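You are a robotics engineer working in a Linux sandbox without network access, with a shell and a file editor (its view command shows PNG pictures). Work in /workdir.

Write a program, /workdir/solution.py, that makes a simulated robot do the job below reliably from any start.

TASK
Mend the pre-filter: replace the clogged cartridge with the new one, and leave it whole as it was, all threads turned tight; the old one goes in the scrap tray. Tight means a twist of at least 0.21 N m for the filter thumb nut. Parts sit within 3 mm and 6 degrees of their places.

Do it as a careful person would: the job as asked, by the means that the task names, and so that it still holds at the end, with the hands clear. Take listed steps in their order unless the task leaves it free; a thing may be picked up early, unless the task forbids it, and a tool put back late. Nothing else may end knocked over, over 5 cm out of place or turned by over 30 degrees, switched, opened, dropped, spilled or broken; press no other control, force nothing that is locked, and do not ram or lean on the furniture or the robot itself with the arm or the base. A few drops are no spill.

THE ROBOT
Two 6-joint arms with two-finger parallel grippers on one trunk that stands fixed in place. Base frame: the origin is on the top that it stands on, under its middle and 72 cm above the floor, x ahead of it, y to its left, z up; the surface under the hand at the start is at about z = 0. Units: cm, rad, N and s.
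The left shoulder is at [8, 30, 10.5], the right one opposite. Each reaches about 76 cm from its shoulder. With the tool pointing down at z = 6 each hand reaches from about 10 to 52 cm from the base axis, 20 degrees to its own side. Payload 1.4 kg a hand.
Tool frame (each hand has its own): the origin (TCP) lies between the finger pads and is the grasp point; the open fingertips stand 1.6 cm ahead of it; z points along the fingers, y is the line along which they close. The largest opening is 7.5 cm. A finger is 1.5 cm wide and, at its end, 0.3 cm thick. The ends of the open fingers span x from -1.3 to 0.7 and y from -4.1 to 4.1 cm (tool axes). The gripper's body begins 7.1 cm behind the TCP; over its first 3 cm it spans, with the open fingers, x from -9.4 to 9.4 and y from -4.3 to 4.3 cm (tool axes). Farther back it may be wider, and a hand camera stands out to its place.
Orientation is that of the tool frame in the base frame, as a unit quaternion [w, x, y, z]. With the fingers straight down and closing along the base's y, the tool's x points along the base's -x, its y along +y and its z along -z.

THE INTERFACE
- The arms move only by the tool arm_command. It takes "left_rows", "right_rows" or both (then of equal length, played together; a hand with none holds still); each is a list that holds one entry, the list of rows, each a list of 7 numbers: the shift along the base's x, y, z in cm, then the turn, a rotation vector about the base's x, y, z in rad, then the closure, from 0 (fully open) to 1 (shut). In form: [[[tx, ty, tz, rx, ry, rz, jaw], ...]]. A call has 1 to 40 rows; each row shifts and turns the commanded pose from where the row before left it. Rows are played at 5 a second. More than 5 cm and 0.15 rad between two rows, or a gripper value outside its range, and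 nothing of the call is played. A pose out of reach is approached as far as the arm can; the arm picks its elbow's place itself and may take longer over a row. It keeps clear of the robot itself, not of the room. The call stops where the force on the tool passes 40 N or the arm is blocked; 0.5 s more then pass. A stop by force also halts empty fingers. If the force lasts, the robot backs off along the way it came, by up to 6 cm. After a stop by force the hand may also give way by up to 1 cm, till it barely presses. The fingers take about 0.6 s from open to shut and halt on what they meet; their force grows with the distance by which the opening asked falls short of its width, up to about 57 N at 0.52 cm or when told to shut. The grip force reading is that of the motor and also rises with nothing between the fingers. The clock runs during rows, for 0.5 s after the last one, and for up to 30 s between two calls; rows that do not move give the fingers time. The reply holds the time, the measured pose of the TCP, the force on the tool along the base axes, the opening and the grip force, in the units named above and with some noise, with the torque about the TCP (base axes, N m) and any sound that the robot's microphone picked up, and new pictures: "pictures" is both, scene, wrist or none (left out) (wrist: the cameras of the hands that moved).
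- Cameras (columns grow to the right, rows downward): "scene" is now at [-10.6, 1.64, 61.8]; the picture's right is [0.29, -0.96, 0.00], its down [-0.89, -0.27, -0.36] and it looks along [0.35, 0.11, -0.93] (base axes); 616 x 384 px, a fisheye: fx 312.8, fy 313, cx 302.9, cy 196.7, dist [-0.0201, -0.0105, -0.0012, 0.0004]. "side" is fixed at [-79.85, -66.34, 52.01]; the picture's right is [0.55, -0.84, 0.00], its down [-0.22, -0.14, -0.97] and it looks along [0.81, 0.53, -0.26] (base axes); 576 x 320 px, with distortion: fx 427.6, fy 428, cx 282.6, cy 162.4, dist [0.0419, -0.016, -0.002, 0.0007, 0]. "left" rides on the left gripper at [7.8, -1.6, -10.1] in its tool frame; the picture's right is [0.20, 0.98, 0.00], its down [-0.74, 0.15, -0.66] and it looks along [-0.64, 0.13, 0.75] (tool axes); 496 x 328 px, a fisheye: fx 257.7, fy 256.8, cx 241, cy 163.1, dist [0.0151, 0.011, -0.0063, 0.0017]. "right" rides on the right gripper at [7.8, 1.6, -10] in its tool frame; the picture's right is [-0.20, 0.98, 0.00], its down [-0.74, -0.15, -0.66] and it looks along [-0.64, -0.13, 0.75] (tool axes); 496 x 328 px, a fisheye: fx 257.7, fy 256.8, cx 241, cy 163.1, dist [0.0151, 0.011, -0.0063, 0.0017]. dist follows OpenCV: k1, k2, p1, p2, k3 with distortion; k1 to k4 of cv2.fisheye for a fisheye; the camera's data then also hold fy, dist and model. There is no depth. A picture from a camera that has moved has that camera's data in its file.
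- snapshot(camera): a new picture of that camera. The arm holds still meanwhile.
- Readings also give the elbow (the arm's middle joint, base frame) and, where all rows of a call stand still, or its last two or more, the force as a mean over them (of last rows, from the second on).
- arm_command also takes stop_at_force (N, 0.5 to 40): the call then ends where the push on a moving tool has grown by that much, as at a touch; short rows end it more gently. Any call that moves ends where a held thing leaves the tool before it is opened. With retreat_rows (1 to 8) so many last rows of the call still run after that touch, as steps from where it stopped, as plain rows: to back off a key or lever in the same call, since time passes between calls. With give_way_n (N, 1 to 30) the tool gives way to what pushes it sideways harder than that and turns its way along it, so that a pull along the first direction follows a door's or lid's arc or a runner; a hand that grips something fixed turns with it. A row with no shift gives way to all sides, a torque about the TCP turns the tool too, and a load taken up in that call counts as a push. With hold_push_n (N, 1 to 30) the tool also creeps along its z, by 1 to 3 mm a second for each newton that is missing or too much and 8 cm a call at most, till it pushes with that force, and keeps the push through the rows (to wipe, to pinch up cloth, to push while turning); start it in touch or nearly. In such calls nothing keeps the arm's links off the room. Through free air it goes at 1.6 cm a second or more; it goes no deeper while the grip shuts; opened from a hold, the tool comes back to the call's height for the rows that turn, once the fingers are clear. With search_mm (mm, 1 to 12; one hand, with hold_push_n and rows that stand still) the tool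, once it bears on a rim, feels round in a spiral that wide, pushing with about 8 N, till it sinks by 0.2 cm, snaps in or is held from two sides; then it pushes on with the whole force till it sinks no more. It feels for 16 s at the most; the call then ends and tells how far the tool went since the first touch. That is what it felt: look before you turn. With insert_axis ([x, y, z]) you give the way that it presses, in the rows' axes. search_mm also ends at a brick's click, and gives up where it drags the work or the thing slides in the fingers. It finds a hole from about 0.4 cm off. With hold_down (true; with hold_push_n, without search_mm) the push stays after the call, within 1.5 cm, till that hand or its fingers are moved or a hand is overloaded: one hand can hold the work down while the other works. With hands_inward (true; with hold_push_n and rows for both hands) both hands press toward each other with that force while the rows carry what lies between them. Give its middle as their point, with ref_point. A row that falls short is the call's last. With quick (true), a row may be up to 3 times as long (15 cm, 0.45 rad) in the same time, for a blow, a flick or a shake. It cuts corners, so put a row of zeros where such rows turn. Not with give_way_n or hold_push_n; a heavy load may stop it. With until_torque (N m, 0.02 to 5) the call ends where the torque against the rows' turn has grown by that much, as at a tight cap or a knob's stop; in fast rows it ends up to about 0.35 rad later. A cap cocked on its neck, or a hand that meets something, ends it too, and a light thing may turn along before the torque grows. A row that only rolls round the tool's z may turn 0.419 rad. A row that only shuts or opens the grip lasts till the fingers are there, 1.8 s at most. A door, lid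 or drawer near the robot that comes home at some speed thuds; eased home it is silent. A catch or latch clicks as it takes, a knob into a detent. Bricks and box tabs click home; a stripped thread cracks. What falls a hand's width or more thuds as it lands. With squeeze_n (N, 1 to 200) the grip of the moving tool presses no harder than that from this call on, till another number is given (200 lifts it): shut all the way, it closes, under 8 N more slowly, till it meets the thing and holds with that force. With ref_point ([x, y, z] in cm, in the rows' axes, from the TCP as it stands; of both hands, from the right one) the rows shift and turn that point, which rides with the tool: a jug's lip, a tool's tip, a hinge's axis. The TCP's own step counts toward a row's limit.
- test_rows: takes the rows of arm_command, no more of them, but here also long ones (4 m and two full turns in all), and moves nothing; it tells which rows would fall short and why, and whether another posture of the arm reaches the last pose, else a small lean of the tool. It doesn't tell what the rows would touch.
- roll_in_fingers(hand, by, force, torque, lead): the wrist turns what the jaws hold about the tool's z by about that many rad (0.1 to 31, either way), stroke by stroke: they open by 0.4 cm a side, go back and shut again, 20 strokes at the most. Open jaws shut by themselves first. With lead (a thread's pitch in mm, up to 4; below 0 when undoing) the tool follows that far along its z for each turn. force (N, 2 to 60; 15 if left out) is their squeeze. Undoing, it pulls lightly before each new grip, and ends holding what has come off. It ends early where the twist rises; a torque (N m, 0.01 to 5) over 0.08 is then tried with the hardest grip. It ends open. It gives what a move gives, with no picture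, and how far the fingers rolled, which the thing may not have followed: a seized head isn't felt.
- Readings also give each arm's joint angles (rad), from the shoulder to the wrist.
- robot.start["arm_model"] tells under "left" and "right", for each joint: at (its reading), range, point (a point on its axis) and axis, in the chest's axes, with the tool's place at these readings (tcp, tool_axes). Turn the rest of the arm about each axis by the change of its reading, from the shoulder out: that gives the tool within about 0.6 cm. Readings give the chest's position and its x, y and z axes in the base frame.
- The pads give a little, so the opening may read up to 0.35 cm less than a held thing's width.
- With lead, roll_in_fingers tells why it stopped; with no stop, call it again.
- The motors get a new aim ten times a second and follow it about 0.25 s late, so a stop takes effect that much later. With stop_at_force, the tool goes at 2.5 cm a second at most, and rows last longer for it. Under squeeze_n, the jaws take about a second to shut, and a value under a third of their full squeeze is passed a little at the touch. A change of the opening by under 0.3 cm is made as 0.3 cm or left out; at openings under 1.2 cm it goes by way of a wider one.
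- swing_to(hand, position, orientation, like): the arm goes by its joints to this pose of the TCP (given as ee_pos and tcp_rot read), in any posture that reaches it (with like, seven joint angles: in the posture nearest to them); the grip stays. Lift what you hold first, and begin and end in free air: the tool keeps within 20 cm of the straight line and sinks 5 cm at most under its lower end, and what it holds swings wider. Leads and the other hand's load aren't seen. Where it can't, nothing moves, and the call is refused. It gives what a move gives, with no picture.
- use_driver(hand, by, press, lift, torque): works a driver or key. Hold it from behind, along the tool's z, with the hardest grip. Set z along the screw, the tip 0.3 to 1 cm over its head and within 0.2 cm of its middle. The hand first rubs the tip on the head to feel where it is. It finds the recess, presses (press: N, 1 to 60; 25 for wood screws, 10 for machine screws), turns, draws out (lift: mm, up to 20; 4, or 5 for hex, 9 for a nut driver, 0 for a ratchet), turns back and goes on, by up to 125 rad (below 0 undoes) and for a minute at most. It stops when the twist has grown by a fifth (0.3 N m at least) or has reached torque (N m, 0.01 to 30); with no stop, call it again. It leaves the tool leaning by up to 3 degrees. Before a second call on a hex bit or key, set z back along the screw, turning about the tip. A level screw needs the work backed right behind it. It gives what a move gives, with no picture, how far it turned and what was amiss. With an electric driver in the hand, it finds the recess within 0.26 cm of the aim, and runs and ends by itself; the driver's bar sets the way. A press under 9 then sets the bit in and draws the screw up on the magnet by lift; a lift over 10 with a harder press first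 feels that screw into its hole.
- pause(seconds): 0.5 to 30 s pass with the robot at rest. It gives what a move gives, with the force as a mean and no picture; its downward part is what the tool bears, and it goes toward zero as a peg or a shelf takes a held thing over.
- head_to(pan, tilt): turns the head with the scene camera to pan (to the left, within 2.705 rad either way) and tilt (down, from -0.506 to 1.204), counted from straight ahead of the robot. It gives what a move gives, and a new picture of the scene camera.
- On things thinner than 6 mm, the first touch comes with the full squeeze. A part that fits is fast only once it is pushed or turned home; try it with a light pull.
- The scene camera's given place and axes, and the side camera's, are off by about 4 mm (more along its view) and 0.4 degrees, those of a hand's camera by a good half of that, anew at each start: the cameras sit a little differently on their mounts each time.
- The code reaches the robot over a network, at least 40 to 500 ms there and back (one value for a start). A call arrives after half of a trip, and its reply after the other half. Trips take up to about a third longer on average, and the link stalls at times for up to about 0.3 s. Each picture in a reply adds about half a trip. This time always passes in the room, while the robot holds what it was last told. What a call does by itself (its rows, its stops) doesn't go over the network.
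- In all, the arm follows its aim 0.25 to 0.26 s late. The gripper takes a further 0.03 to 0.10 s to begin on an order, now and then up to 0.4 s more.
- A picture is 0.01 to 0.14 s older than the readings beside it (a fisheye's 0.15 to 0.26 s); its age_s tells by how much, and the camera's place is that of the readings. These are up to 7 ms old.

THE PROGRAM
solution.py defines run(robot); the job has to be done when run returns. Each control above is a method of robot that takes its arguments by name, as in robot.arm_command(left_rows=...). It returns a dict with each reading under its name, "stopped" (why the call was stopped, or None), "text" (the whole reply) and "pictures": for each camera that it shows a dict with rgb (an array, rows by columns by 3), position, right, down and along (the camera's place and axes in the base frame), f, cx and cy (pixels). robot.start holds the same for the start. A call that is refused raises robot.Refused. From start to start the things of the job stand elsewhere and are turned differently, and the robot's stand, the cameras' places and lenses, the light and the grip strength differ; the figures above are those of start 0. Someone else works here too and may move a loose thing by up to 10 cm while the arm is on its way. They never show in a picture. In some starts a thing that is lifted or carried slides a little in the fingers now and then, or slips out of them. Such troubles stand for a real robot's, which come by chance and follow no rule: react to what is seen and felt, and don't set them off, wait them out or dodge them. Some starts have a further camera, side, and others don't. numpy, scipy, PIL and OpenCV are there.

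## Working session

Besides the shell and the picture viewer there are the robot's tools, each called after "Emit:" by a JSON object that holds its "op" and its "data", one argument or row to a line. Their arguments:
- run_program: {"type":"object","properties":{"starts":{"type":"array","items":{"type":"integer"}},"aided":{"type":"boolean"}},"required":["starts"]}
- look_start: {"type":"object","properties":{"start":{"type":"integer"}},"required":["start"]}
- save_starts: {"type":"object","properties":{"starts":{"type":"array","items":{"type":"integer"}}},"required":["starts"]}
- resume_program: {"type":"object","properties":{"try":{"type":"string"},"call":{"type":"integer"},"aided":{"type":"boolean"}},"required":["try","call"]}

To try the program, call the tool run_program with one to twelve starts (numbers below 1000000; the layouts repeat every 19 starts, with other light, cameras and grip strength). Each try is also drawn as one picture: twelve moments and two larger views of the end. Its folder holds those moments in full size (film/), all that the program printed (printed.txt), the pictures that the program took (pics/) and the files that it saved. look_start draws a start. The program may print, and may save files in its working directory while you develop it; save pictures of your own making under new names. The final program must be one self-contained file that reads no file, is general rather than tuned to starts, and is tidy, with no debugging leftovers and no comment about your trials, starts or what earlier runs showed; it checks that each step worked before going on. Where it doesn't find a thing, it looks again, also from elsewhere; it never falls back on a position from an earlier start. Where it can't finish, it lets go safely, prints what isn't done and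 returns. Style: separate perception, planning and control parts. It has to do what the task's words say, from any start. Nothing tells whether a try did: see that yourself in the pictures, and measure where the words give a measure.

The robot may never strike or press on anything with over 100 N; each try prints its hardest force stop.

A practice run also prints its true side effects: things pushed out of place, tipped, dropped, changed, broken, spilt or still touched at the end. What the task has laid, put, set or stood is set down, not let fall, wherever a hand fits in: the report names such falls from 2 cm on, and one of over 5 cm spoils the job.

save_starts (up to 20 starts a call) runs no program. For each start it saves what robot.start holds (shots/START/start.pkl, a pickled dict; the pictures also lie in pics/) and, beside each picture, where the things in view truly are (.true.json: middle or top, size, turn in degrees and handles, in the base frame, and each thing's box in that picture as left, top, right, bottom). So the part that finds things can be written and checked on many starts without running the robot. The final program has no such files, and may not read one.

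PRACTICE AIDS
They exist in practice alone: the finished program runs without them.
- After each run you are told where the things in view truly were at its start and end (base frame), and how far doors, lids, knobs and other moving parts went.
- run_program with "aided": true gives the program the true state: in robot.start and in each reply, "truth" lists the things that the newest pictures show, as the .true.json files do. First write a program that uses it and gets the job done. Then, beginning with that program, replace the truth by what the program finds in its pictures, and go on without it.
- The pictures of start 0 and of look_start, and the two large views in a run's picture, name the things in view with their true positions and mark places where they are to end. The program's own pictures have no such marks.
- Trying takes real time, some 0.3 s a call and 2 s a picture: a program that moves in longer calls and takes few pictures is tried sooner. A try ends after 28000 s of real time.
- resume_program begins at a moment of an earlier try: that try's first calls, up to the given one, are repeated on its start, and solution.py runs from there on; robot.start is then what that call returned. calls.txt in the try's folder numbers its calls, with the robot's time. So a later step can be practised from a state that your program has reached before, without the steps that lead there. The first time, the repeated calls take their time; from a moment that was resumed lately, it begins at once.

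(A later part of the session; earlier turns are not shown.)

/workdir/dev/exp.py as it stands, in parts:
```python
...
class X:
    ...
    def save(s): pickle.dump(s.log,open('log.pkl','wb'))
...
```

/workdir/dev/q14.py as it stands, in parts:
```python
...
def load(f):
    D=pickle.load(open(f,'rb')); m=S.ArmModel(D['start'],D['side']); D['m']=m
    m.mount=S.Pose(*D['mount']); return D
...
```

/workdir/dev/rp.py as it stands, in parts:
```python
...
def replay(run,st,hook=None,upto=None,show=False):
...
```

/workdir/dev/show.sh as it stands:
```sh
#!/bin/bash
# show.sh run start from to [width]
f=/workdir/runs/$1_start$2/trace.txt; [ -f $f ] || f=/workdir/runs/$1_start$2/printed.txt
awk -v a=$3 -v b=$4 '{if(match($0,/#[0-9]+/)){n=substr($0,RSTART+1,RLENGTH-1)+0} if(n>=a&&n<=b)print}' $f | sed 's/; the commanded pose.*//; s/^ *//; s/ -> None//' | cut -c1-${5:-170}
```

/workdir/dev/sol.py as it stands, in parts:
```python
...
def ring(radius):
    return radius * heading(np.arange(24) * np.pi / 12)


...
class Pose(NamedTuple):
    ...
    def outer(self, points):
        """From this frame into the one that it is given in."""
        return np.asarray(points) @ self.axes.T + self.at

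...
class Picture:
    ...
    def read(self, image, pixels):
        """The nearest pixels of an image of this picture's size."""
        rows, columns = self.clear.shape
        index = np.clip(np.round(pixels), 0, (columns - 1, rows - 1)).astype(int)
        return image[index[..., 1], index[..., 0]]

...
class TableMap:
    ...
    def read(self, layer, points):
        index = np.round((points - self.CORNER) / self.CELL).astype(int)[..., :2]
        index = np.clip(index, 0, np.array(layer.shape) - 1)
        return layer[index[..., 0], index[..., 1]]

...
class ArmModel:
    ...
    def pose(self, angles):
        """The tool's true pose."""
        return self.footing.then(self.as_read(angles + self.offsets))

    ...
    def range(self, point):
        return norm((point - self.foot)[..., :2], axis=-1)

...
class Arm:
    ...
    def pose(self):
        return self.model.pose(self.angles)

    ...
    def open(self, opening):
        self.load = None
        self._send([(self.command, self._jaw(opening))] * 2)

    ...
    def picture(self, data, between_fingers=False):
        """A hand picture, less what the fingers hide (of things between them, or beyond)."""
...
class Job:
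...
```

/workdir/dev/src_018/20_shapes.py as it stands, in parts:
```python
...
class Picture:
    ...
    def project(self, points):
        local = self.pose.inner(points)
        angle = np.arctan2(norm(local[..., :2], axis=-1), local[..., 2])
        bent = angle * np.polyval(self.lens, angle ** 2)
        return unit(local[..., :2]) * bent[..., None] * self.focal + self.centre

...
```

View /workdir/tmp/flip.png

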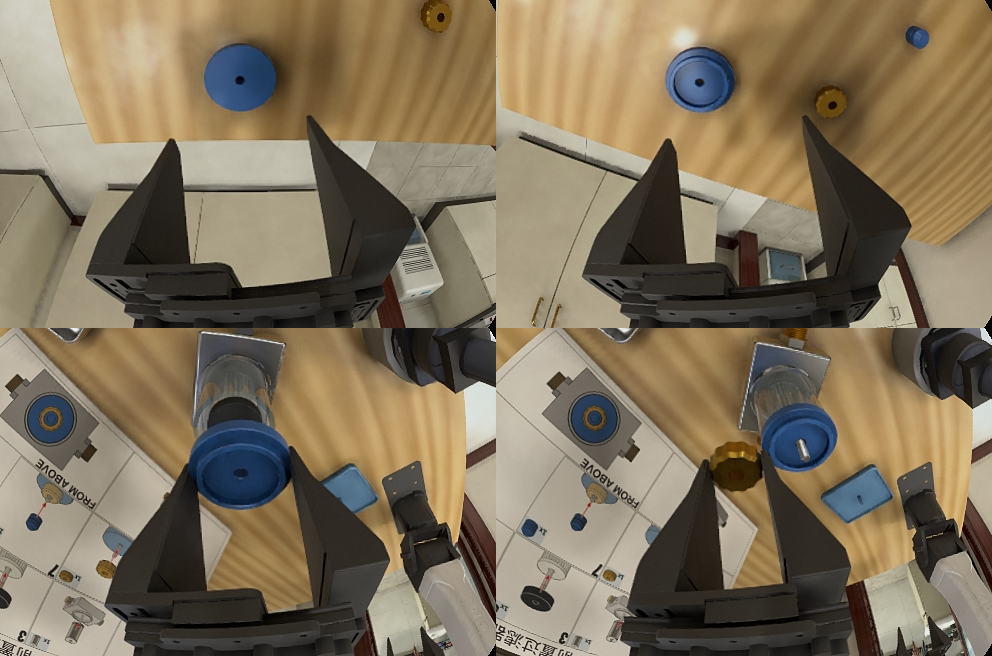

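```bash
cd /workdir; grep -E "tighten" runs/024_start45/trace.txt | cut -c1-150 | awk 'NR<=5 || NR>=29'; grep -c tighten runs/024_start45/trace.txt; echo; for s in 43 48 51 52 53 54 55 56 57 58 59; do grep -E " tighten" runs/024_start$s/trace.txt | cut -c1-150; done; echo; dev/show.sh 024 43 328 400 130 | grep -v test_rows | cut -c1-125
```

```text
   #485 t=922.5 tighten -0.20 1.47 -> (False 0.70) 8 13 9 13 16 13 13 17 13 15 17 18 18 17 21 21 18 20 21 20 23 25 25 26
   #525 t=976.4 tighten 2.79 1.47 -> (False 0.70) 28 30 33 31 38 36 37 34 40 38 36 43 41 40 42 42 40 37 40 45 43 41 44 49
   #565 t=1030.2 tighten 2.81 1.47 -> (False 0.70) 49 48 53 50 56 53 52 52 56 55 57 56 56 56 56 46 42 46 56 56 49 47 56 51
   #605 t=1089.6 tighten 2.83 1.47 -> (False 0.70) 38 25 35 40 41 43 44 47 54 62 63 69 73 72 72 51 59 48 60 59 67 56 63 61
   #645 t=1143.2 tighten 2.74 1.47 -> (False 0.70) 66 70 64 70 63 68 67 70 74 71 78 74 76 71 70 61 63 44 65 53 60 57 62 65
28

   #589 t=1121.5 tighten -2.57 -1.02 -> (True -1.65) 2 2 3 6 21 22 24 23 25 21 24 24 30 30 27 28 26 28 28 33 28 31 32 38
   #572 t=1110.3 tighten 0.06 -0.59 -> (True -1.24) 2 4 9 14 21 24 24 25 27 26 27 24 32 24 28 28 30 31 28 35 31 33 35 35
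   #502 t=904.7 tighten -2.29 -0.84 -> (True -1.44) 0 6 5 3 7 14 25 25 23 22 25 28 23 28 26 28 30 31 28 32 30 34 36 35
   #451 t=801.2 tighten -2.43 -0.88 -> (True -1.38) -1 -2 -6 -1 2 3 0 3 3 18 18 21 20 26 23 28 25 27 24 31 28 30 33 35
   #482 t=901.8 tighten -0.35 1.45 -> (True 0.72) 8 -6 12 19 24 20 20 25 25 28 25 27 28 27 27 27 31 35 25 30 30 31 32 35
   #524 t=929.0 tighten -2.48 -0.83 -> (True -1.48) 7 7 8 17 22 24 27 20 24 26 25 27 28 28 31 28 32 31 34 37 32 34 36 36
   #485 t=1044.5 tighten -2.62 -0.79 -> (True -1.54) 16 9 10 11 20 22 23 26 23 24 26 27 28 27 31 30 28 28 30 27 31 34 34 36
   #484 t=995.8 tighten -2.37 -0.88 -> (True -1.45) 4 5 7 2 3 9 15 21 25 23 26 28 26 25 27 27 32 30 30 33 35 31 36 36
   #453 t=834.7 tighten -2.17 -0.86 -> (True -1.39) 7 -2 4 4 4 1 6 7 17 26 24 24 28 25 27 26 27 30 33 28 32 33 35 36
   #468 t=859.7 tighten -0.40 1.07 -> (True 0.55) -4 -2 5 6 4 2 8 12 16 26 27 25 25 26 28 32 28 31 33 33 32 34 37 34
   #478 t=868.5 tighten -2.49 -0.72 -> (True -1.32) 2 1 2 4 -1 6 18 23 22 22 26 24 23 30 26 25 31 27 30 32 27 32 33 34

#329 t=582.8 settle [25.22 45.62  5.89] 0.12 err [-0.66  0.51 -0.74]
#330 t=584.4 shut 50.00 w 5.43
#331 t=586.7 pick barrel ([11.5   2.32  3.  ] 10.90) [ 1.44 -0.01  5.82] w 5.43
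held fit d [2.95 0.16 0.06] turn [-0.16 -0.95  0.  ] s0.61 n143
#332 t=587.5 measure_grasp 0.10 [1.15 0.   5.88] w 5.43
#335 fit r2.5 d [-0.12 -0.22  0.03] s0.70 n70
#335 t=595.6 locate_filter  [11.5   2.32  0.  ] true None
#347 t=613.1 feel [11.43  2.55 19.89] 9.70 1.00 -> False moved [ -0.64   0.19 -97.55] F [-1.8, 0.1, 0.5] w 5.43
#348 peck level 6.7 off [-0.57  0.46] drift [-0.42  0.52] F [0.9, 0.6, 1.6] w 5.43
#348 t=615.1 trim [11.43  2.55 10.19] err [ 0.43  0.51 -0.27] F 1.6 bias [-3.63  0.83 -4.65 -1.69 -6.54 -7.78]
#349 peck level -0.1 off [0.87 3.79] drift [0.32 0.26] F [0.7, -0.6, 11.4] w 5.43
#351 peck level -2.3 off [5.49 0.34] drift [4.84 0.46] F [0.4, -2.8, 7.3] w 5.43
#352 peck level -0.6 off [-0.56 -0.36] drift [1.59 0.01] F [-1.1, -0.9, 9.5] w 5.43
#353 peck level 0.1 off [ 0.25 -0.4 ] drift [ 1.   -0.29] F [1.5, 0.1, 10.7] w 5.43
#354 peck level -0.6 off [ 1.32 -0.4 ] drift [ 1.36 -0.7 ] F [0.6, -0.8, 9.5] w 5.43
#355 peck level -0.3 off [0.41 0.88] drift [ 1.14 -0.42] F [-0.6, -0.7, 9.8] w 5.43
#356 peck level -0.4 off [1.95 0.72] drift [ 1.07 -0.52] F [0.1, -3.0, 9.7] w 5.43
#357 peck level -0.1 off [-0.92  1.63] drift [1.86 0.32] F [-0.1, -1.5, 10.4] w 5.43
#358 peck level -0.2 off [-0.94  0.25] drift [2.42 0.19] F [0.6, -0.2, 9.7] w 5.43
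#359 peck level -0.2 off [-1.43  0.16] drift [3.   0.39] F [-0.2, -1.9, 10.7] w 5.43
#360 peck level -0.7 off [1.19 0.1 ] drift [0.87 0.68] F [-0.1, -0.8, 7.9] w 5.43
#361 peck level 0.4 off [ 1.96 -1.25] drift [ 0.58 -0.26] F [1.7, -0.7, 9.4] w 5.4
#362 peck level 0.4 off [-0.19 -1.86] drift [ 0.91 -0.02] F [2.1, -0.9, 9.4] w 5.4
#363 peck level -1.0 off [ 2.57 -0.4 ] drift [ 0.45 -0.24] F [1.0, 0.3, 7.9] w 5.4
#364 peck level -0.2 off [-1.25  0.44] drift [2.3  0.53] F [0.3, -1.0, 9.9] w 5.4
#365 peck level -0.3 off [-1.41  0.18] drift [2.69 0.7 ] F [1.3, -1.4, 9.3] w 5.4
#366 peck level 0.0 off [0.68 2.19] drift [1.24 0.61] F [0.5, 0.0, 8.2] w 5.4
#367 peck level -0.3 off [-1.45 -0.08] drift [2.98 0.35] F [1.0, -2.5, 10.5] w 5.4
#368 peck level -0.5 off [0.78 1.06] drift [ 0.44 -0.05] F [-0.1, -1.4, 9.8] w 5.4
#369 peck level -0.5 off [1.81 1.05] drift [ 0.47 -0.49] F [0.6, -2.1, 9.9] w 5.4
#370 peck level -0.0 off [-1.23  1.44] drift [2.72 0.45] F [0.7, -1.8, 9.2] w 5.4
#371 peck level -0.2 off [-1.32  1.1 ] drift [3.54 0.53] F [-0.2, -1.8, 8.8] w 5.4
#372 peck level -0.2 off [-1.39  0.82] drift [4.3  0.78] F [0.8, -2.0, 9.8] w 5.4
#373 peck level -0.4 off [-1.88  0.3 ] drift [4.52 0.5 ] F [0.9, -1.2, 8.8] w 5.4
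#374 peck level -0.6 off [-0.46  1.08] drift [ 0.72 -0.01] F [0.8, -2.0, 8.9] w 5.4
#375 peck level -0.7 off [1.54 0.63] drift [ 1.05 -0.73] F [0.3, -2.2, 10.2] w 5.4
#376 peck level 0.4 off [-0.97 -0.95] drift [2.38 0.28] F [1.3, -0.5, 10.1] w 5.4
!! #376 t=703.3 TROUBLE the barrel does not go onto the rod
== #377 t=703.3 recover 
#379 t=709.0 snapshot  taken
#386 t=722.7 feel [25.27 45.54  7.58] 3.60 0.40 -> True moved [ -0.36   1.96 -14.91] F [0.6, -1.2, 8.2] w 5.4
#389 t=726.3 release  ['new', 'sea'] [25.33 45.96  0.11]
#389 t=726.3 recover  ['new', 'sea'] {'cap': array([24.8 , 12.  , -0.14]), 'thu': array([30.3 , 24.02, -0.09]), 'cov': array(
== #390 t=726.3 mount barrel
#392 fit r2.5 d [-0.06 -0.02 -0.15] s0.83 n141
#392 t=733.3 locate_filter  [11.48  2.32  0.  ] true None
#395 fit r2.5 d [-0.31 -0.38 -0.26] s0.85 n163
#395 t=740.0 locate_part barrel [25.02 45.58 -0.15]
grip barrel pitch 0.25 turn 0.00 from [25.02 45.58 -0.15] to [11.48  2.32  3.  ]
#399 t=745.5 settle [25.02 45.58  5.9 ] 0.12 err [-0.62  0.62 -0.77]
#400 t=747.2 shut 50.00 w 5.4
```

```bash
cd /workdir; for s in 43 45 48 51 52 53 54 55 56 57 58 59; do echo -n "$s: "; grep -E "== .* mount| rub |slide_down" runs/024_start$s/trace.txt | sed -E 's/.*mount (...).*/| \1/; s/.* h ([0-9.]+) sank (\S+).*/\1(\2)/; s/.*rest (\S+) .*/r\1/' | tr '\n' ' '; echo; done; grep -h "locate_part thumb" runs/016_start30/printed.txt runs/016_start31/printed.txt runs/017_start20/printed.txt runs/017_start35/printed.txt | sed 's/.*tilt/tilt/'
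```

```text
43: | new r0.2 | sea    #310 t=555.4 rub [11.54  2.3  12.8 ] [[ 0.3  -0.05  0.  ] r-0.3 | bar | bar r-0.2 | cov    #480 t=919.7 rub [11.5   2.46 12.5 ] [[ 0.06 -0.29  0.  ] r-0.3 | thu r0.4 | cap r1.2 
45: | new    #259 t=483.7 rub [18.47 -4.17 15.33] [[ 0.13  0.27  0.  ]    #261 t=487.4 rub [18.47 -4.17 15.29] [[ 0.22  0.2   0.  ] r0.3 | sea r0.0 | bar r-2.1 | cov | cov r0.9 | thu r0.2 | cap r1.3 
48: | new r0.4 | sea    #293 t=538.5 rub [15.15 17.45 12.88] [[ 0.18 -0.24  0.  ] r-0.4 | bar r-0.3 | cov    #379 t=706.7 rub [15.02 17.77 12.44] [[ 0.18 -0.24  0.  ]    #386 t=719.9 rub [15.02 17.77 12.44] [[ 0.07 -0.29  0.  ]    #393 t=734.8 rub [15.02 17.77 12.43] [[-0.06 -0.4   0.  ]    #400 t=747.9 rub [15.02 17.77 12.42] [[-0.15 -0.26  0.  ]    #407 t=764.6 rub [15.02 17.77 12.42] [[-0.4  -0.3   0.  ]    #414 t=777.6 rub [15.02 17.77 12.43] [[-0.29 -0.07  0.  ]    #421 t=790.5 rub [15.02 17.77 12.39] [[-0.3   0.04  0.  ]    #428 t=805.2 rub [15.02 17.77 12.41] [[-0.34  0.2   0.  ]    #435 t=818.2 rub [15.02 17.77 12.41] [[-0.18  0.24  0.  ]    #442 t=834.8 rub [15.02 17.77 12.38] [[-0.13  0.48  0.  ] r2.7 | thu r0.0 | cap r1.7 
51: | new    #258 t=465.8 rub [15.65  5.82 15.69] [[ 0.11 -0.28  0.  ]    #265 t=478.2 rub [15.65  5.82 15.69] [[-0.   -0.3   0.  ]    #272 t=492.5 rub [15.65  5.82 15.69] [[-0.16 -0.37  0.  ]    #279 t=505.0 rub [15.65  5.82 15.7 ] [[-0.21 -0.21  0.  ]    #285 t=518.5 rub [15.65  5.82 15.7 ] [[-0.46 -0.19  0.  ] r0.5 | sea r-0.3 | bar r-1.4 | cov r-0.4 | thu r0.3 | cap r1.5 
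52: | new r1.5 | sea r-0.0 | bar r-1.3 | cov    #349 t=602.0 rub [12.88 10.58 12.7 ] [[ 0.1  -0.28  0.  ]    #356 t=614.4 rub [12.88 10.58 12.36] [[-0.02 -0.3   0.  ] r3.1 | thu r0.1 | cap r1.1 
53: | new r1.1 | sea r0.5 | bar r-1.8 | cov    #375 t=682.9 rub [17.02 -8.53 12.29] [[ 0.14  0.27  0.  ] r3.3 | thu r0.3 | cap r1.4 
54: | new r0.2 | sea r0.4 | bar r-1.4 | cov | cov    #378 t=654.8 rub [17.38  2.01 12.75] [[ 0.11 -0.28  0.  ]    #385 t=667.6 rub [17.38  2.01 12.48] [[-0.   -0.3   0.  ]    #389 t=674.8 rub [17.38  2.01 12.78] [[-0.15 -0.37  0.  ]    #396 t=687.6 rub [17.38  2.01 12.44] [[-0.21 -0.21  0.  ]    #400 t=695.5 rub [17.38  2.01 12.77] [[-0.46 -0.19  0.  ]    #407 t=708.1 rub [17.38  2.01 12.41] [[-0.3   0.    0.  ]    #414 t=720.5 rub [17.38  2.01 12.44] [[-0.28  0.11  0.  ]    #420 t=732.5 rub [17.38  2.01 12.43] [[-0.28  0.28  0.  ] r-0.3 | thu r-0.1 | cap r1.3 
55: | new r0.1 | sea    #285 t=612.5 rub [18.83  2.27 12.8 ] [[ 0.12 -0.27  0.  ] r0.2 | bar r-1.5 | cov r3.3 | thu r0.1 | cap r1.3 
56: | new r0.1 | sea    #292 t=592.5 rub [12.93 10.84 12.72] [[ 0.1  -0.28  0.  ] r-0.1 | bar r-1.2 | cov    #361 t=726.9 rub [12.9  10.66 12.82] [[ 0.1  -0.28  0.  ]    #368 t=741.4 rub [12.9  10.66 12.41] [[-0.01 -0.3   0.  ]    #375 t=757.5 rub [12.9  10.66 12.4 ] [[-0.17 -0.36  0.  ]    #382 t=771.8 rub [12.9  10.66 12.36] [[-0.22 -0.2   0.  ] r0.8 | thu r0.6 | cap r1.3 
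57: | new r0.5 | sea r-0.3 | bar r-1.6 | cov    #357 t=640.0 rub [13.98  8.61 12.76] [[ 0.11 -0.28  0.  ] r-0.4 | thu r0.0 | cap r1.0 
58: | new    #256 t=466.6 rub [ 19.34 -18.2   15.81] [[ 0.29  0.08  0.  ] r0.6 | sea r0.2 | bar r-1.7 | cov    #371 t=662.5 rub [ 19.29 -18.21  12.78] [[ 0.22  0.2   0.  ] r-0.5 | thu r0.3 | cap r1.1 
59: | new r0.2 | sea r-0.4 | bar r-1.5 | cov    #363 t=637.4 rub [17.13  9.48 12.78] [[ 0.14 -0.26  0.  ]    #370 t=650.2 rub [17.13  9.48 12.36] [[ 0.03 -0.3   0.  ]    #374 t=657.6 rub [17.13  9.48 12.74] [[-0.11 -0.38  0.  ] r-0.4 | thu r0.2 | cap r1.5 
tilt 0
tilt 0
tilt 0
tilt 0
tilt 0
tilt 0
tilt 0
tilt 0
tilt 0
```

```bash
cd /workdir; cat > dev/q27.py <<'EOF'
import glob,re,sys,os,numpy as np
part=sys.argv[1]
for run in sys.argv[2:]:
  for d in sorted(glob.glob(f'/workdir/runs/{run}_start*/')):
    t=open(d+('trace.txt' if os.path.exists(d+'trace.txt') else 'printed.txt')).read()
    for blk in re.split(r'\n== ',t):
        if not re.match(r'#\d+ t=\S+ mount '+part,blk): continue
        h=re.findall(r'held fit d \[(.*?)\] turn \[(.*?)\] s(\S+)',blk)
        p=re.findall(r'peck level (\S+) off \[(.*?)\]',blk)
        lp=re.findall(r'fit r2.5 d \[(.*?)\] s(\S+) n\d+\n.*locate_part',blk)
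        k=next((i for i,x in enumerate(p) if float(x[0])<-3 and i>1),None)
        if h: print(d.split('/')[-2], 'part s',lp[-1][1] if lp else '', 'held',np.round(np.array(h[0][0].split(),float),1),h[0][2],'pecks',(k-1) if k else 'FAIL', np.round(np.array(p[k][1].split(),float),1) if k else '')
EOF
python dev/q27.py barrel 016 017 018 024; python - <<'EOF'
import pickle,numpy as np
from PIL import Image
a=pickle.load(open('/workdir/runs/024_start43/log.pkl','rb'))
i=[k for k in range(398,410) if a[k].get('pictures')]
ims=[a[k]['pictures']['left']['rgb'][0:230,110:390] for k in (332,i[0])]
Image.fromarray(np.hstack(ims)).resize((1120,460),Image.LANCZOS).save('/workdir/tmp/b.png')
EOF
```

```text
016_start21 part s 0.79 held [0.6 0.1 1. ] 0.34 pecks 1 [-1.2 -1.1]
016_start22 part s 0.85 held [1.6 0.5 1.6] 0.56 pecks 3 [0.4 0.7]
016_start25 part s 0.80 held [1.8 0.9 0.9] 0.50 pecks FAIL 
016_start25 part s 0.80 held [0.5 0.7 1.9] 0.51 pecks FAIL 
016_start25 part s 0.82 held [0.2 0.4 1.9] 0.48 pecks FAIL 
016_start25 part s 0.79 held [1.3 0.2 0.7] 0.46 pecks FAIL 
016_start27 part s 0.84 held [ 2.2  0.6 -0.2] 0.47 pecks 1 [-0.4 -0.5]
016_start30 part s 0.91 held [-0.6  0.5  2.6] 0.34 pecks 6 [-0.7 -1.2]
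016_start31 part s 0.91 held [2.5 0.3 1.3] 0.67 pecks FAIL 
016_start31 part s 0.91 held [2.5 0.4 1. ] 0.64 pecks 1 [0.3 0.9]
016_start32 part s 0.81 held [2.  0.3 0.8] 0.40 pecks FAIL 
016_start32 part s 0.80 held [1.1 0.7 1.7] 0.43 pecks FAIL 
016_start32 part s 0.83 held [ 1.5  0.4 -0.2] 0.44 pecks FAIL 
016_start32 part s 0.81 held [1.2 0.3 1. ] 0.43 pecks FAIL 
016_start33 part s 0.88 held [ 1.7 -0.2  1.4] 0.54 pecks 2 [-0.  -0.3]
016_start34 part s 0.87 held [ 0.3 -0.2  0.8] 0.41 pecks 18 [-3.8  0.8]
016_start38 part s 0.88 held [ 1.1 -0.1  1.6] 0.42 pecks 8 [-0.9 -1.4]
017_start20 part s 0.75 held [ 1.4 -0.3  1.1] 0.32 pecks 1 [-0.4  0.6]
017_start23 part s 0.81 held [ 1.2 -0.   0.8] 0.52 pecks 4 [-2.4 -0.4]
017_start24 part s 0.87 held [1.9 0.3 0.9] 0.64 pecks 1 [-0.2 -0.4]
017_start25 part s 0.83 held [2.  0.5 1.7] 0.51 pecks 3 [ 1.6 -0.6]
017_start26 part s 0.86 held [2.7 0.6 0.8] 0.47 pecks 1 [-0.3  0.6]
017_start29 part s 0.80 held [3.3 0.4 1.1] 0.49 pecks 1 [-0.7 -0.1]
017_start30 part s 0.92 held [-0.   0.7  1. ] 0.47 pecks 2 [ 0.1 -0.6]
017_start31 part s 0.91 held [2.2 0.  0.9] 0.66 pecks 1 [0.6 0.4]
017_start32 part s 0.83 held [2.6 0.3 0.6] 0.46 pecks 4 [1.5 0.3]
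017_start35 part s 0.87 held [ 1.   0.  -0.1] 0.28 pecks FAIL 
017_start35 part s 0.90 held [0.  0.1 0.2] 0.25 pecks 11 [-0.5  1. ]
017_start36 part s 0.84 held [0.6 0.6 1.1] 0.46 pecks 7 [-1.8  1.1]
017_start37 part s 0.85 held [1.4 0.1 0.3] 0.42 pecks 1 [0.4 0.6]
018_start39 part s 0.85 held [ 2.7 -0.2  1.4] 0.50 pecks 7 [0.8 0.9]
018_start40 part s 0.90 held [1.5 0.1 0.5] 0.53 pecks 1 [ 0.4 -0.6]
018_start41 part s 0.84 held [0.5 0.5 0.5] 0.56 pecks 1 [-0.9  0.1]
018_start42 part s 0.83 held [1.5 0.2 1.4] 0.53 pecks 3 [-1.  -0.4]
018_start43 part s 0.82 held [1.6 0.2 0.4] 0.54 pecks 1 [-0.2 -0.3]
018_start44 part s 0.93 held [1.6 0.4 0.9] 0.59 pecks 1 [0.2 0.1]
018_start46 part s 0.80 held [1.2 0.5 0.6] 0.49 pecks 3 [-2.6 -0. ]
018_start47 part s 0.90 held [4.1 0.7 0.4] 0.48 pecks 2 [0.2 0.5]
018_start48 part s 0.70 held [ 2.7 -0.6  0.6] 0.27 pecks FAIL 
018_start48 part s 0.70 held [2.3 0.5 1.2] 0.31 pecks FAIL 
018_start48 part s 0.73 held [3.  0.3 1.7] 0.34 pecks FAIL 
018_start48 part s 0.76 held [4.8 0.1 1.5] 0.33 pecks FAIL 
018_start50 part s 0.90 held [1.6 0.5 0.8] 0.56 pecks 4 [0.3 1.4]
024_start43 part s 0.83 held [3.  0.2 0.1] 0.61 pecks FAIL 
024_start43 part s 0.85 held [ 3.6  0.4 -0.2] 0.61 pecks 21 [4.1 1. ]
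024_start45 part s 0.95 held [1.8 0.2 0.4] 0.62 pecks 1 [-0.  0.]
024_start48 part s 0.78 held [3.7 0.4 0.9] 0.38 pecks 2 [ 1.7 -0.7]
024_start51 part s 0.88 held [2.  0.  0.2] 0.49 pecks 2 [0.4 0.4]
024_start52 part s 0.86 held [ 1.4 -0.2  0.8] 0.60 pecks 2 [0.7 1.2]
024_start53 part s 0.91 held [1.3 0.2 0.7] 0.37 pecks 1 [-0.9  0.9]
024_start54 part s 0.90 held [ 1.8 -0.1  0.3] 0.29 pecks 2 [ 0.8 -0.1]
024_start55 part s 0.81 held [0.2 0.3 1. ] 0.52 pecks 1 [-0.1  0.2]
024_start56 part s 0.86 held [ 1.3 -0.1  0.3] 0.55 pecks 1 [ 0.1 -1. ]
024_start57 part s 0.88 held [0.2 0.7 0. ] 0.37 pecks 2 [1.5 1. ]
024_start58 part s 0.81 held [ 2.9 -0.   0.5] 0.50 pecks 1 [0.1 0.2]
024_start59 part s 0.83 held [ 1.9 -0.   0.8] 0.43 pecks 2 [ 1.8 -0. ]
```

View /workdir/tmp/b.png

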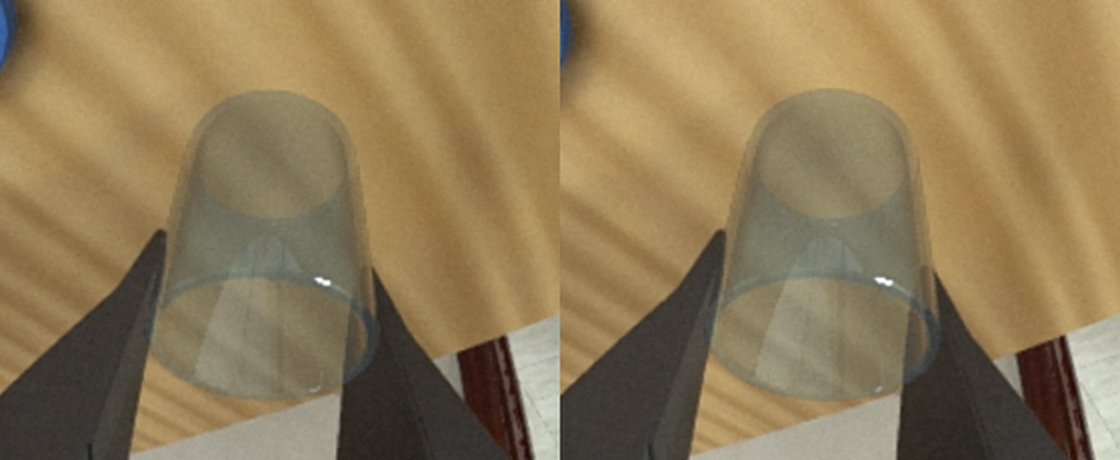

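```bash
cd /workdir; for r in 018 024; do echo RUN $r; dev/show.sh $r 43 235 480 150 | grep -E "== |locate_filter|held fit|grip |peck level -[3-9]|slide_down|measure_grasp| pick |locate_part b" | cut -c1-110 | head -42; done
```

```text
RUN 018
held fit d [ 0.22  0.02 -0.14] turn [-0.3   0.15  0.  ] s0.80 n121
#239 t=437.8 measure_grasp 0.03 [ 0.79 -0.03  4.65] w 3.47
#241 peck level -7.2 off [0.57 0.42] drift [-0.1  0.2] F [1.7, -3.1, 2.0] w 3.47
#252 t=460.2 slide_down  rest 0.3 off [ 0.85 -0.38]
== #256 t=463.9 mount seal
grip seal pitch 0.00 turn 0.00 from [15.05 53.37 -0.13] to [11.48  2.34  9.  ]
#268 t=485.1 pick seal ([11.48  2.34  9.  ] 4.90) [-0.06  0.01  1.87] w 3.64
#271 t=493.6 locate_filter  [11.52  2.37  0.  ] true None
held fit d [-1.14 -0.17 -0.38] turn [-0.15  2.41  0.  ] s0.75 n62
#278 t=505.9 measure_grasp 0.03 [ 0.05 -0.02  1.62] w 3.64
#279 peck level -4.2 off [-0.69  1.12] drift [-0.73  0.16] F [2.5, -2.2, 1.7] w 3.64
#283 t=514.6 slide_down  rest 1.1 off [-0.38  0.29]
== #287 t=518.3 mount barrel
#289 t=525.8 locate_part barrel [25.18 46.03 -0.18]
grip barrel pitch 0.25 turn 0.00 from [25.18 46.03 -0.18] to [11.51  2.38  3.  ]
#296 t=535.2 pick barrel ([11.51  2.38  3.  ] 10.90) [ 1.53 -0.03  5.94] w 5.46
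held fit d [1.62 0.16 0.44] turn [-0.21 -0.57 -0.  ] s0.54 n146
#297 t=536.0 measure_grasp 0.10 [ 1.36 -0.01  5.94] w 5.46
#300 t=544.1 locate_filter  [11.49  2.28  0.  ] true None
#316 peck level -6.1 off [-0.16 -0.34] drift [0.5  0.18] F [1.0, 0.6, 4.5] w 5.46
#317 t=571.7 slide_down  rest -1.3 off [-0.35  0.04]
== #321 t=575.2 mount cover
grip cover pitch 0.10 turn 0.00 from [30.73 34.01 -0.08] to [11.48  2.28  9.6 ]
#333 t=593.7 pick cover ([11.48  2.28  9.6 ] 4.30) [ 0.27 -0.01  2.34] w 5.68
#336 t=600.6 locate_filter  [11.53  2.27  0.  ] true None
held fit d [-0.1   0.12  0.08] turn [-0.14 -0.11 -0.  ] s0.89 n100
#343 t=612.1 measure_grasp 0.03 [0.28 0.   2.34] w 5.68
#346 peck level -7.2 off [-1.15  0.46] drift [0.26 0.15] F [1.7, -3.7, 1.0] w 5.68
== #373 t=656.1 recover 
== #386 t=675.2 mount cover
grip cover pitch 0.10 turn 0.00 from [30.59 34.19 -0.09] to [11.53  2.27  9.6 ]
#394 t=688.0 pick cover ([11.53  2.27  9.6 ] 4.30) [ 0.25 -0.    2.28] w 5.68
#397 t=694.8 locate_filter  [11.57  2.25  0.  ] true None
held fit d [ 0.21  0.09 -0.01] turn [-0.13 -0.15  0.  ] s0.89 n98
#404 t=706.1 measure_grasp 0.03 [0.23 0.01 2.29] w 5.68
#407 peck level -6.4 off [-1.54  0.13] drift [-0.31 -0.53] F [1.7, -4.2, 1.7] w 5.68
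== #436 t=752.6 recover 
== #449 t=771.9 mount cover
grip cover pitch 0.10 turn 0.00 from [30.73 34.16 -0.08] to [11.57  2.25  9.6 ]
#457 t=785.3 pick cover ([11.57  2.25  9.6 ] 4.30) [0.24 0.   2.29] w 5.66
#460 t=792.0 locate_filter  [11.59  2.25  0.  ] true None
held fit d [-0.15  0.08  0.02] turn [-0.09 -0.3  -0.  ] s0.89 n99
RUN 024
#243 t=436.8 pick new cartridge ([11.45  2.35  3.  ] 10.90) [ 0.82 -0.    4.49] w 3.47
#246 t=445.1 locate_filter  [11.45  2.35  0.  ] true None
held fit d [ 0.84 -0.18 -0.04] turn [-0.55  0.01  0.  ] s0.80 n118
#253 t=456.0 measure_grasp 0.03 [ 0.76 -0.02  4.63] w 3.47
#254 peck level -6.4 off [ 0.43 -0.24] drift [ 0.46 -0.15] F [1.2, -3.2, 1.2] w 3.47
#263 t=472.0 slide_down  rest 0.2 off [ 0.64 -0.98]
== #267 t=475.6 mount seal
grip seal pitch -0.00 turn 0.00 from [16.44 53.93 -0.11] to [11.47  2.32  9.  ]
grip seal pitch -0.00 turn 0.00 from [10.37 52.67 -0.13] to [11.47  2.32  9.  ]
#291 t=517.2 pick seal ([11.47  2.32  9.  ] 4.90) [-0.01  0.    1.84] w 3.42
#294 t=526.0 locate_filter  [11.48  2.32  0.  ] true None
held fit d [-0.63 -0.03 -0.19] turn [-0.11  0.25  0.  ] s0.81 n57
#301 t=538.5 measure_grasp 0.03 [ 0.05 -0.    1.67] w 3.39
#302 peck level -8.4 off [0.15 0.8 ] drift [0.08 0.86] F [1.0, -2.4, 1.3] w 3.39
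#313 t=559.1 slide_down  rest -0.3 off [0.44 0.79]
== #317 t=562.6 mount barrel
#319 t=568.1 locate_filter  [11.5   2.32  0.  ] true None
#322 t=574.7 locate_part barrel [25.22 45.62 -0.16]
grip barrel pitch 0.25 turn 0.00 from [25.22 45.62 -0.16] to [11.5   2.32  3.  ]
#331 t=586.7 pick barrel ([11.5   2.32  3.  ] 10.90) [ 1.44 -0.01  5.82] w 5.43
held fit d [2.95 0.16 0.06] turn [-0.16 -0.95  0.  ] s0.61 n143
#332 t=587.5 measure_grasp 0.10 [1.15 0.   5.88] w 5.43
#335 t=595.6 locate_filter  [11.5   2.32  0.  ] true None
== #377 t=703.3 recover 
== #390 t=726.3 mount barrel
#392 t=733.3 locate_filter  [11.48  2.32  0.  ] true None
#395 t=740.0 locate_part barrel [25.02 45.58 -0.15]
grip barrel pitch 0.25 turn 0.00 from [25.02 45.58 -0.15] to [11.48  2.32  3.  ]
#401 t=749.4 pick barrel ([11.48  2.32  3.  ] 10.90) [ 1.52 -0.04  5.73] w 5.4
held fit d [ 3.61  0.38 -0.2 ] turn [ 0.01 -1.04  0.  ] s0.61 n142
#402 t=750.2 measure_grasp 0.10 [ 1.17 -0.    5.84] w 5.4
#405 t=758.3 locate_filter  [11.48  2.32  0.  ] true None
#441 peck level -5.1 off [4.09 0.96] drift [ 0.29 -0.42] F [1.2, 0.4, 4.9] w 5.38
#442 t=850.0 slide_down  rest -0.2 off [ 1.76 -3.88]
== #446 t=853.5 mount cover
grip cover pitch 0.10 turn 0.00 from [30.8  34.08 -0.09] to [11.54  2.21  9.6 ]
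#457 t=871.1 pick cover ([11.54  2.21  9.6 ] 4.30) [ 0.1  -0.02  2.38] w 5.68
#460 t=877.9 locate_filter  [11.55  2.21  0.  ] true None
held fit d [-0.24  0.18  0.07] turn [-0.1  -0.21 -0.  ] s0.90 n99
#467 t=888.8 measure_grasp 0.03 [0.12 0.   2.34] w 5.68
#473 peck level -6.9 off [-2.33 -0.28] drift [-0.83 -0.43] F [1.6, -3.0, 1.8] w 5.68
```

```bash
cd /workdir; python - <<'EOF'
import re,os
for d,k in (('024_start43',1),('016_start34',0),('017_start35',0),('017_start35',1),('018_start39',0),('017_start36',0),('016_start38',0)):
    d='runs/'+d+'/'
    t=open(d+('trace.txt' if os.path.exists(d+'trace.txt') else 'printed.txt')).read()
    blk=[b for b in re.split(r'\n== ',t) if re.match(r'#\d+ t=\S+ mount barrel',b)][k]
    p=re.findall(r'peck level (\S+) off \[(.*?)\] drift \[(.*?)\]',blk)
    print(d,' '.join(f"{float(a):.1f}({float(b.split()[0]):.1f},{float(b.split()[1]):.1f}|{float(c.split()[0]):.1f})" for a,b,c in p[1:]))
EOF
```

```text
runs/024_start43/ -0.4(0.2,2.9|-0.0) -0.5(1.4,0.5|1.2) -0.1(-1.2,-0.4|-0.2) -0.3(0.1,0.0|0.2) 0.4(1.0,-1.8|0.2) -0.2(-0.4,1.6|0.4) -0.4(2.5,-0.0|0.4) -0.3(-2.1,0.8|0.4) 0.3(-1.2,-1.7|-0.2) 0.2(1.8,2.5|0.5) 0.2(-2.6,-0.9|0.5) 0.4(-0.2,-1.2|-0.0) -0.1(1.1,-0.7|-0.4) -1.0(3.1,-0.3|0.4) -0.3(0.6,1.1|-0.0) 0.1(-3.4,0.0|0.2) -0.1(-1.2,1.4|0.2) 0.6(3.1,2.3|0.6) 0.4(2.3,-1.8|0.3) -0.2(-3.2,1.5|0.2) -0.5(2.1,0.6|0.2) -5.1(4.1,1.0|0.3)
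runs/016_start34/ 1.0(0.4,2.5|-0.1) 0.2(0.6,-0.3|0.2) -0.3(-0.5,1.4|0.2) 0.4(-0.1,-0.8|0.8) -0.3(-1.0,0.9|0.4) 0.3(2.3,-0.3|1.1) 0.5(1.7,0.1|1.2) 0.4(-1.3,-0.3|0.7) 0.5(2.3,-0.3|1.7) -0.2(1.0,0.7|1.4) 0.5(0.1,-1.2|0.3) -0.1(1.9,0.1|1.5) 0.3(1.6,-1.1|1.6) 0.0(0.6,1.8|0.6) -0.1(-0.8,0.4|0.8) 0.1(2.1,2.8|1.2) 0.6(-1.6,-0.9|0.8) -0.1(2.0,2.0|0.7) -5.8(-3.8,0.8|-0.1)
runs/017_start35/ 
runs/017_start35/ -0.1(0.6,3.4|-0.1) 0.1(-0.3,0.5|-0.6) 0.3(1.1,-0.3|-0.3) 0.0(-0.6,-1.6|-0.4) -0.1(-2.1,0.8|-0.8) 0.4(3.6,0.6|0.4) 0.1(1.9,0.9|0.2) 0.0(-1.9,0.2|-0.8) 0.2(3.3,-0.9|0.6) 0.2(0.0,-1.5|-0.2) 0.4(1.2,-1.3|-0.5) -6.5(-0.5,1.1|-0.6)
runs/018_start39/ 1.7(0.9,3.7|0.3) -0.0(-0.6,2.7|-0.5) -0.1(0.2,0.1|-0.1) 0.1(3.2,1.1|0.9) -0.1(-2.5,-0.1|-0.5) 0.3(2.3,-0.5|0.6) -0.2(-1.8,0.6|-0.6) -6.6(0.8,0.9|0.1)
runs/017_start36/ 0.6(1.4,3.6|0.5) 0.0(0.4,0.7|0.6) -0.2(-0.4,-0.3|1.0) 0.1(1.2,-0.0|0.5) 0.3(-2.7,0.4|-0.0) 0.1(0.1,-1.1|0.1) 0.0(2.8,1.1|0.9) -6.5(-1.8,1.1|0.2)
runs/016_start38/ -0.3(0.3,1.4|-0.4) 0.3(1.0,0.2|0.4) 0.0(-0.8,-0.0|-0.4) 0.1(0.6,0.7|0.3) 0.5(1.0,-0.9|0.4) 0.1(-0.8,1.0|0.4) 0.5(3.1,-0.2|1.0) 0.3(1.7,1.4|0.5) -6.2(-0.9,-1.4|0.1)
```

```bash
cd /workdir; sed -n '/^class Picture/,/^    def scan/p' src/20_shapes.py; cat > dev/q28.py <<'EOF'
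import sys,glob,rp,pickle,numpy as np
from multiprocessing import Pool
def one(d):
    run,st=d.split('/')[-1].split('_start'); out=[]
    def hook(S):
        f=S.Job.locate_part
        def g(j,p):
            f(j,p)
            if p is S.COVER:
                pic=j.arm.picture(j.arm.data); pose=j.loose[p]
                r=np.arange(0.8,3.01,0.05); pts=pose.outer(r[:,None,None]*S.ring(1.0)+1.51*S.UP)
                out.append((run,st,pose.at,pic.read(pic.rgb,pic.project(pts))))
                if len(out)>1 or not(st in('45','54')): raise SystemExit
        S.Job.locate_part=g
    rp.replay(run,int(st),hook,400)
    return out
if __name__=='__main__':
    ds=sorted(glob.glob('/workdir/runs/024_start*'))+sorted(glob.glob('/workdir/runs/018_start*'))[:8]
    ds=[d for d in ds if d[-11:] not in ('018_start45',)]
    with Pool(2,maxtasksperchild=1) as P: R=sum(P.map(one,ds,1),[])
    pickle.dump(R,open('/workdir/dev/data/cover_polar.pkl','wb')); print(len(R))
EOF
cd dev; time python q28.py
```

```text
class Picture:
    """A fisheye picture with the pose of its camera."""

    def __init__(self, data, pose, wood=1.0):
        self.rgb = (data["rgb"] / wood).astype(np.float32)
        self.pose = pose
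        self.focal = np.array([data["f"], data.get("fy", data["f"])])
        self.centre = np.array([data["cx"], data["cy"]])
        self.lens = np.r_[np.array(data["dist"], float)[3::-1], 1.0]
        self.clear = np.zeros(self.rgb.shape[:2], np.uint8)
        self.clear[3:-3, 3:-3] = 1

    def project(self, points):
        local = self.pose.inner(points)
        angle = np.arctan2(norm(local[..., :2], axis=-1), local[..., 2])
        bent = angle * np.polyval(self.lens, angle ** 2)
        return unit(local[..., :2]) * bent[..., None] * self.focal + self.centre

    def read(self, image, pixels):
        """The nearest pixels of an image of this picture's size."""
        rows, columns = self.clear.shape
        index = np.clip(np.round(pixels), 0, (columns - 1, rows - 1)).astype(int)
        return image[index[..., 1], index[..., 0]]

    def shows(self, pixels):
        return self.read(self.clear, pixels) > 0

    def colour(self, points):
        """Median colour at those of the points that are in view, or None."""
        pixels = self.project(points)
        pixels = pixels[self.shows(pixels)]
        return np.median(self.read(self.rgb, pixels), 0) if len(pixels) else None

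    def hide(self, corners, margin=2):
        """Leave out the polygon with these corners in space."""
        shares = np.linspace(0, 1, 4, endpoint=False)[None, :, None]
        sides = np.roll(corners, -1, 0) - corners
        border = (corners[:, None] + shares * sides[:, None]).reshape(-1, 3)
        polygon = [np.round(self.project(border)).astype(np.int32)]
        cv2.fillPoly(self.clear, polygon, 0)
        cv2.polylines(self.clear, polygon, True, 0, 2 * margin + 1)

    def trace(self, rows, pose):
        """Pixels and outward normals of outline points."""
        points = pose.outer(rows[:, 0])
        pixels = self.project(points)
        along, outward = (self.project(points + 0.01 * rows[:, k] @ pose.axes.T) - pixels
                          for k in (1, 2))
        normals = unit(along[:, ::-1] * (1, -1))
        return pixels, normals * np.sign((normals * outward).sum(1))[:, None]

    @staticmethod
    def response(slopes, cues):
        """Edge strength from the colour's outward slopes."""
        return np.where(cues.any(-1), -(slopes * cues).sum(-1),
                        0.5 * norm(slopes * (1.0, 0.8, 0.8), axis=-1))

    def find_edges(self, pixels, normals, cues, reach):
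        """Distance along each normal to the best edge, and its weight."""
        steps = np.arange(-reach - 2, reach + 2.01, 0.5)
        line = pixels[:, None] + steps[:, None] * normals[:, None]
        across = (normals[:, ::-1] * (1, -1))[:, None]
        profile = np.mean([cv2.remap(self.rgb, (line + k * across).astype(np.float32), None,
                                     cv2.INTER_CUBIC, borderMode=cv2.BORDER_REPLICATE)
                           for k in (-1, 0, 1)], 0)
        slopes = 2 * ndimage.gaussian_filter1d(profile, 1.5, axis=1, order=1)
        strength = self.response(slopes, cues[:, None])
        before, here, after = strength[:, 3:-5], strength[:, 4:-4], strength[:, 5:-3]
        steps = steps[4:-4]
        peaks = (here >= before) & (here > after) & (here > 0)
        merit = peaks * np.sqrt(np.abs(here)) * np.exp(-0.7 * (steps / reach) ** 2)
        best = np.arange(len(pixels)), merit.argmax(1)
        a, b, c = before[best], here[best], after[best]
        offset = steps[best[1]] + 0.25 * (a - c) / np.minimum(a - 2 * b + c, -1e-9) * peaks[best]
        return offset, peaks[best] * b ** 4 / (b ** 4 + EDGE_STRENGTH ** 4)

    def fit(self, shape, guess, spread, blockers=(), reach=5.0):
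        """Refine a pose; `spread` is how far each part of a nudge may go."""
        prior = np.diag(1 / np.maximum(spread, 1e-4) ** 2)
        step = np.zeros(6)
        for reach in np.maximum(reach * np.array([1, 0.7, 0.5, 0.3, 0.2]).round(1), 2).round():
            pose = guess.nudged(step)
            rows = outline(shape, pose, self.pose.at, blockers)
            rows = rows[self.shows(self.project(pose.outer(rows[:, 0])))]
            if len(rows) < 8:
                return Fit(guess, np.zeros((6, 6)), 0.0, len(rows))
            pixels, normals = self.trace(rows, pose)
            offset, weight = self.find_edges(pixels, normals, rows[:, 3], reach)
            slope = np.stack([
                ((self.project(pose.nudged(1e-3 * e).outer(rows[:, 0])) - pixels) * normals).sum(1)
                for e in np.eye(6)], 1) / 1e-3
            change = np.zeros(6)
            for scale in (reach, reach / 2, reach / 3, reach / 3):
                miss = offset - slope @ change
                trust = weight / (1 + (miss / scale) ** 2) ** 2 / EDGE_NOISE ** 2
                information = slope.T @ (trust[:, None] * slope)
                change = np.linalg.solve(information + prior,
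                                         slope.T @ (trust * offset) - prior @ step)
            step = step + change
        support = np.mean(weight * np.exp(-(offset - slope @ change) ** 2 / 2))
        return Fit(guess.nudged(step), information, support, len(rows))

    def scan(self, shape, guess, shifts, blockers=()):
20
real	2m55.756s
user	5m22.701s
sys	0m6.297s
```

```bash
cd /workdir/dev; cat > q29.py <<'EOF'
import pickle,numpy as np
from scipy import ndimage
from PIL import Image
R=pickle.load(open('data/cover_polar.pkl','rb'))
r=np.arange(0.8,3.01,0.05)
for run,st,at,P in R:
    g=np.log(P.sum(-1)); sel=(r>1.2)&(r<2.5)
    g=ndimage.uniform_filter1d(g,3,axis=0)[sel]
    curv=np.abs(g[6:]+g[:-6]-2*g[3:-3]).max(0)
    print(run,st,round(at[2],2),'ptp med %.3f'%np.median(np.ptp(g,axis=0)),'curv med %.3f q25 %.3f q75 %.3f'%(np.median(curv),*np.quantile(curv,[.25,.75])))
EOF
python q29.py
```

```text
024 45 -0.03 ptp med 0.050 curv med 0.028 q25 0.024 q75 0.039
024 45 -0.43 ptp med 0.735 curv med 0.936 q25 0.569 q75 1.536
024 48 0.05 ptp med 0.066 curv med 0.074 q25 0.058 q75 0.095
024 51 -0.05 ptp med 0.027 curv med 0.027 q25 0.020 q75 0.032
024 52 -0.05 ptp med 0.111 curv med 0.034 q25 0.030 q75 0.040
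024 53 0.02 ptp med 0.039 curv med 0.033 q25 0.027 q75 0.039
024 54 -0.07 ptp med 0.029 curv med 0.026 q25 0.021 q75 0.031
024 54 -0.05 ptp med 0.028 curv med 0.024 q25 0.020 q75 0.030
024 55 -0.03 ptp med 0.066 curv med 0.089 q25 0.068 q75 0.100
024 56 -0.08 ptp med 0.045 curv med 0.047 q25 0.037 q75 0.056
024 57 -0.03 ptp med 0.033 curv med 0.031 q25 0.024 q75 0.039
024 58 -0.05 ptp med 0.077 curv med 0.032 q25 0.027 q75 0.042
024 59 -0.05 ptp med 0.033 curv med 0.035 q25 0.030 q75 0.039
018 39 -0.09 ptp med 0.059 curv med 0.022 q25 0.019 q75 0.026
018 40 0.01 ptp med 0.030 curv med 0.029 q25 0.023 q75 0.033
018 41 -0.08 ptp med 0.066 curv med 0.072 q25 0.059 q75 0.095
018 42 -0.05 ptp med 0.074 curv med 0.038 q25 0.032 q75 0.045
018 43 -0.08 ptp med 0.047 curv med 0.053 q25 0.040 q75 0.060
018 44 -0.08 ptp med 0.037 curv med 0.040 q25 0.030 q75 0.048
018 46 -0.06 ptp med 0.064 curv med 0.063 q25 0.054 q75 0.079
```

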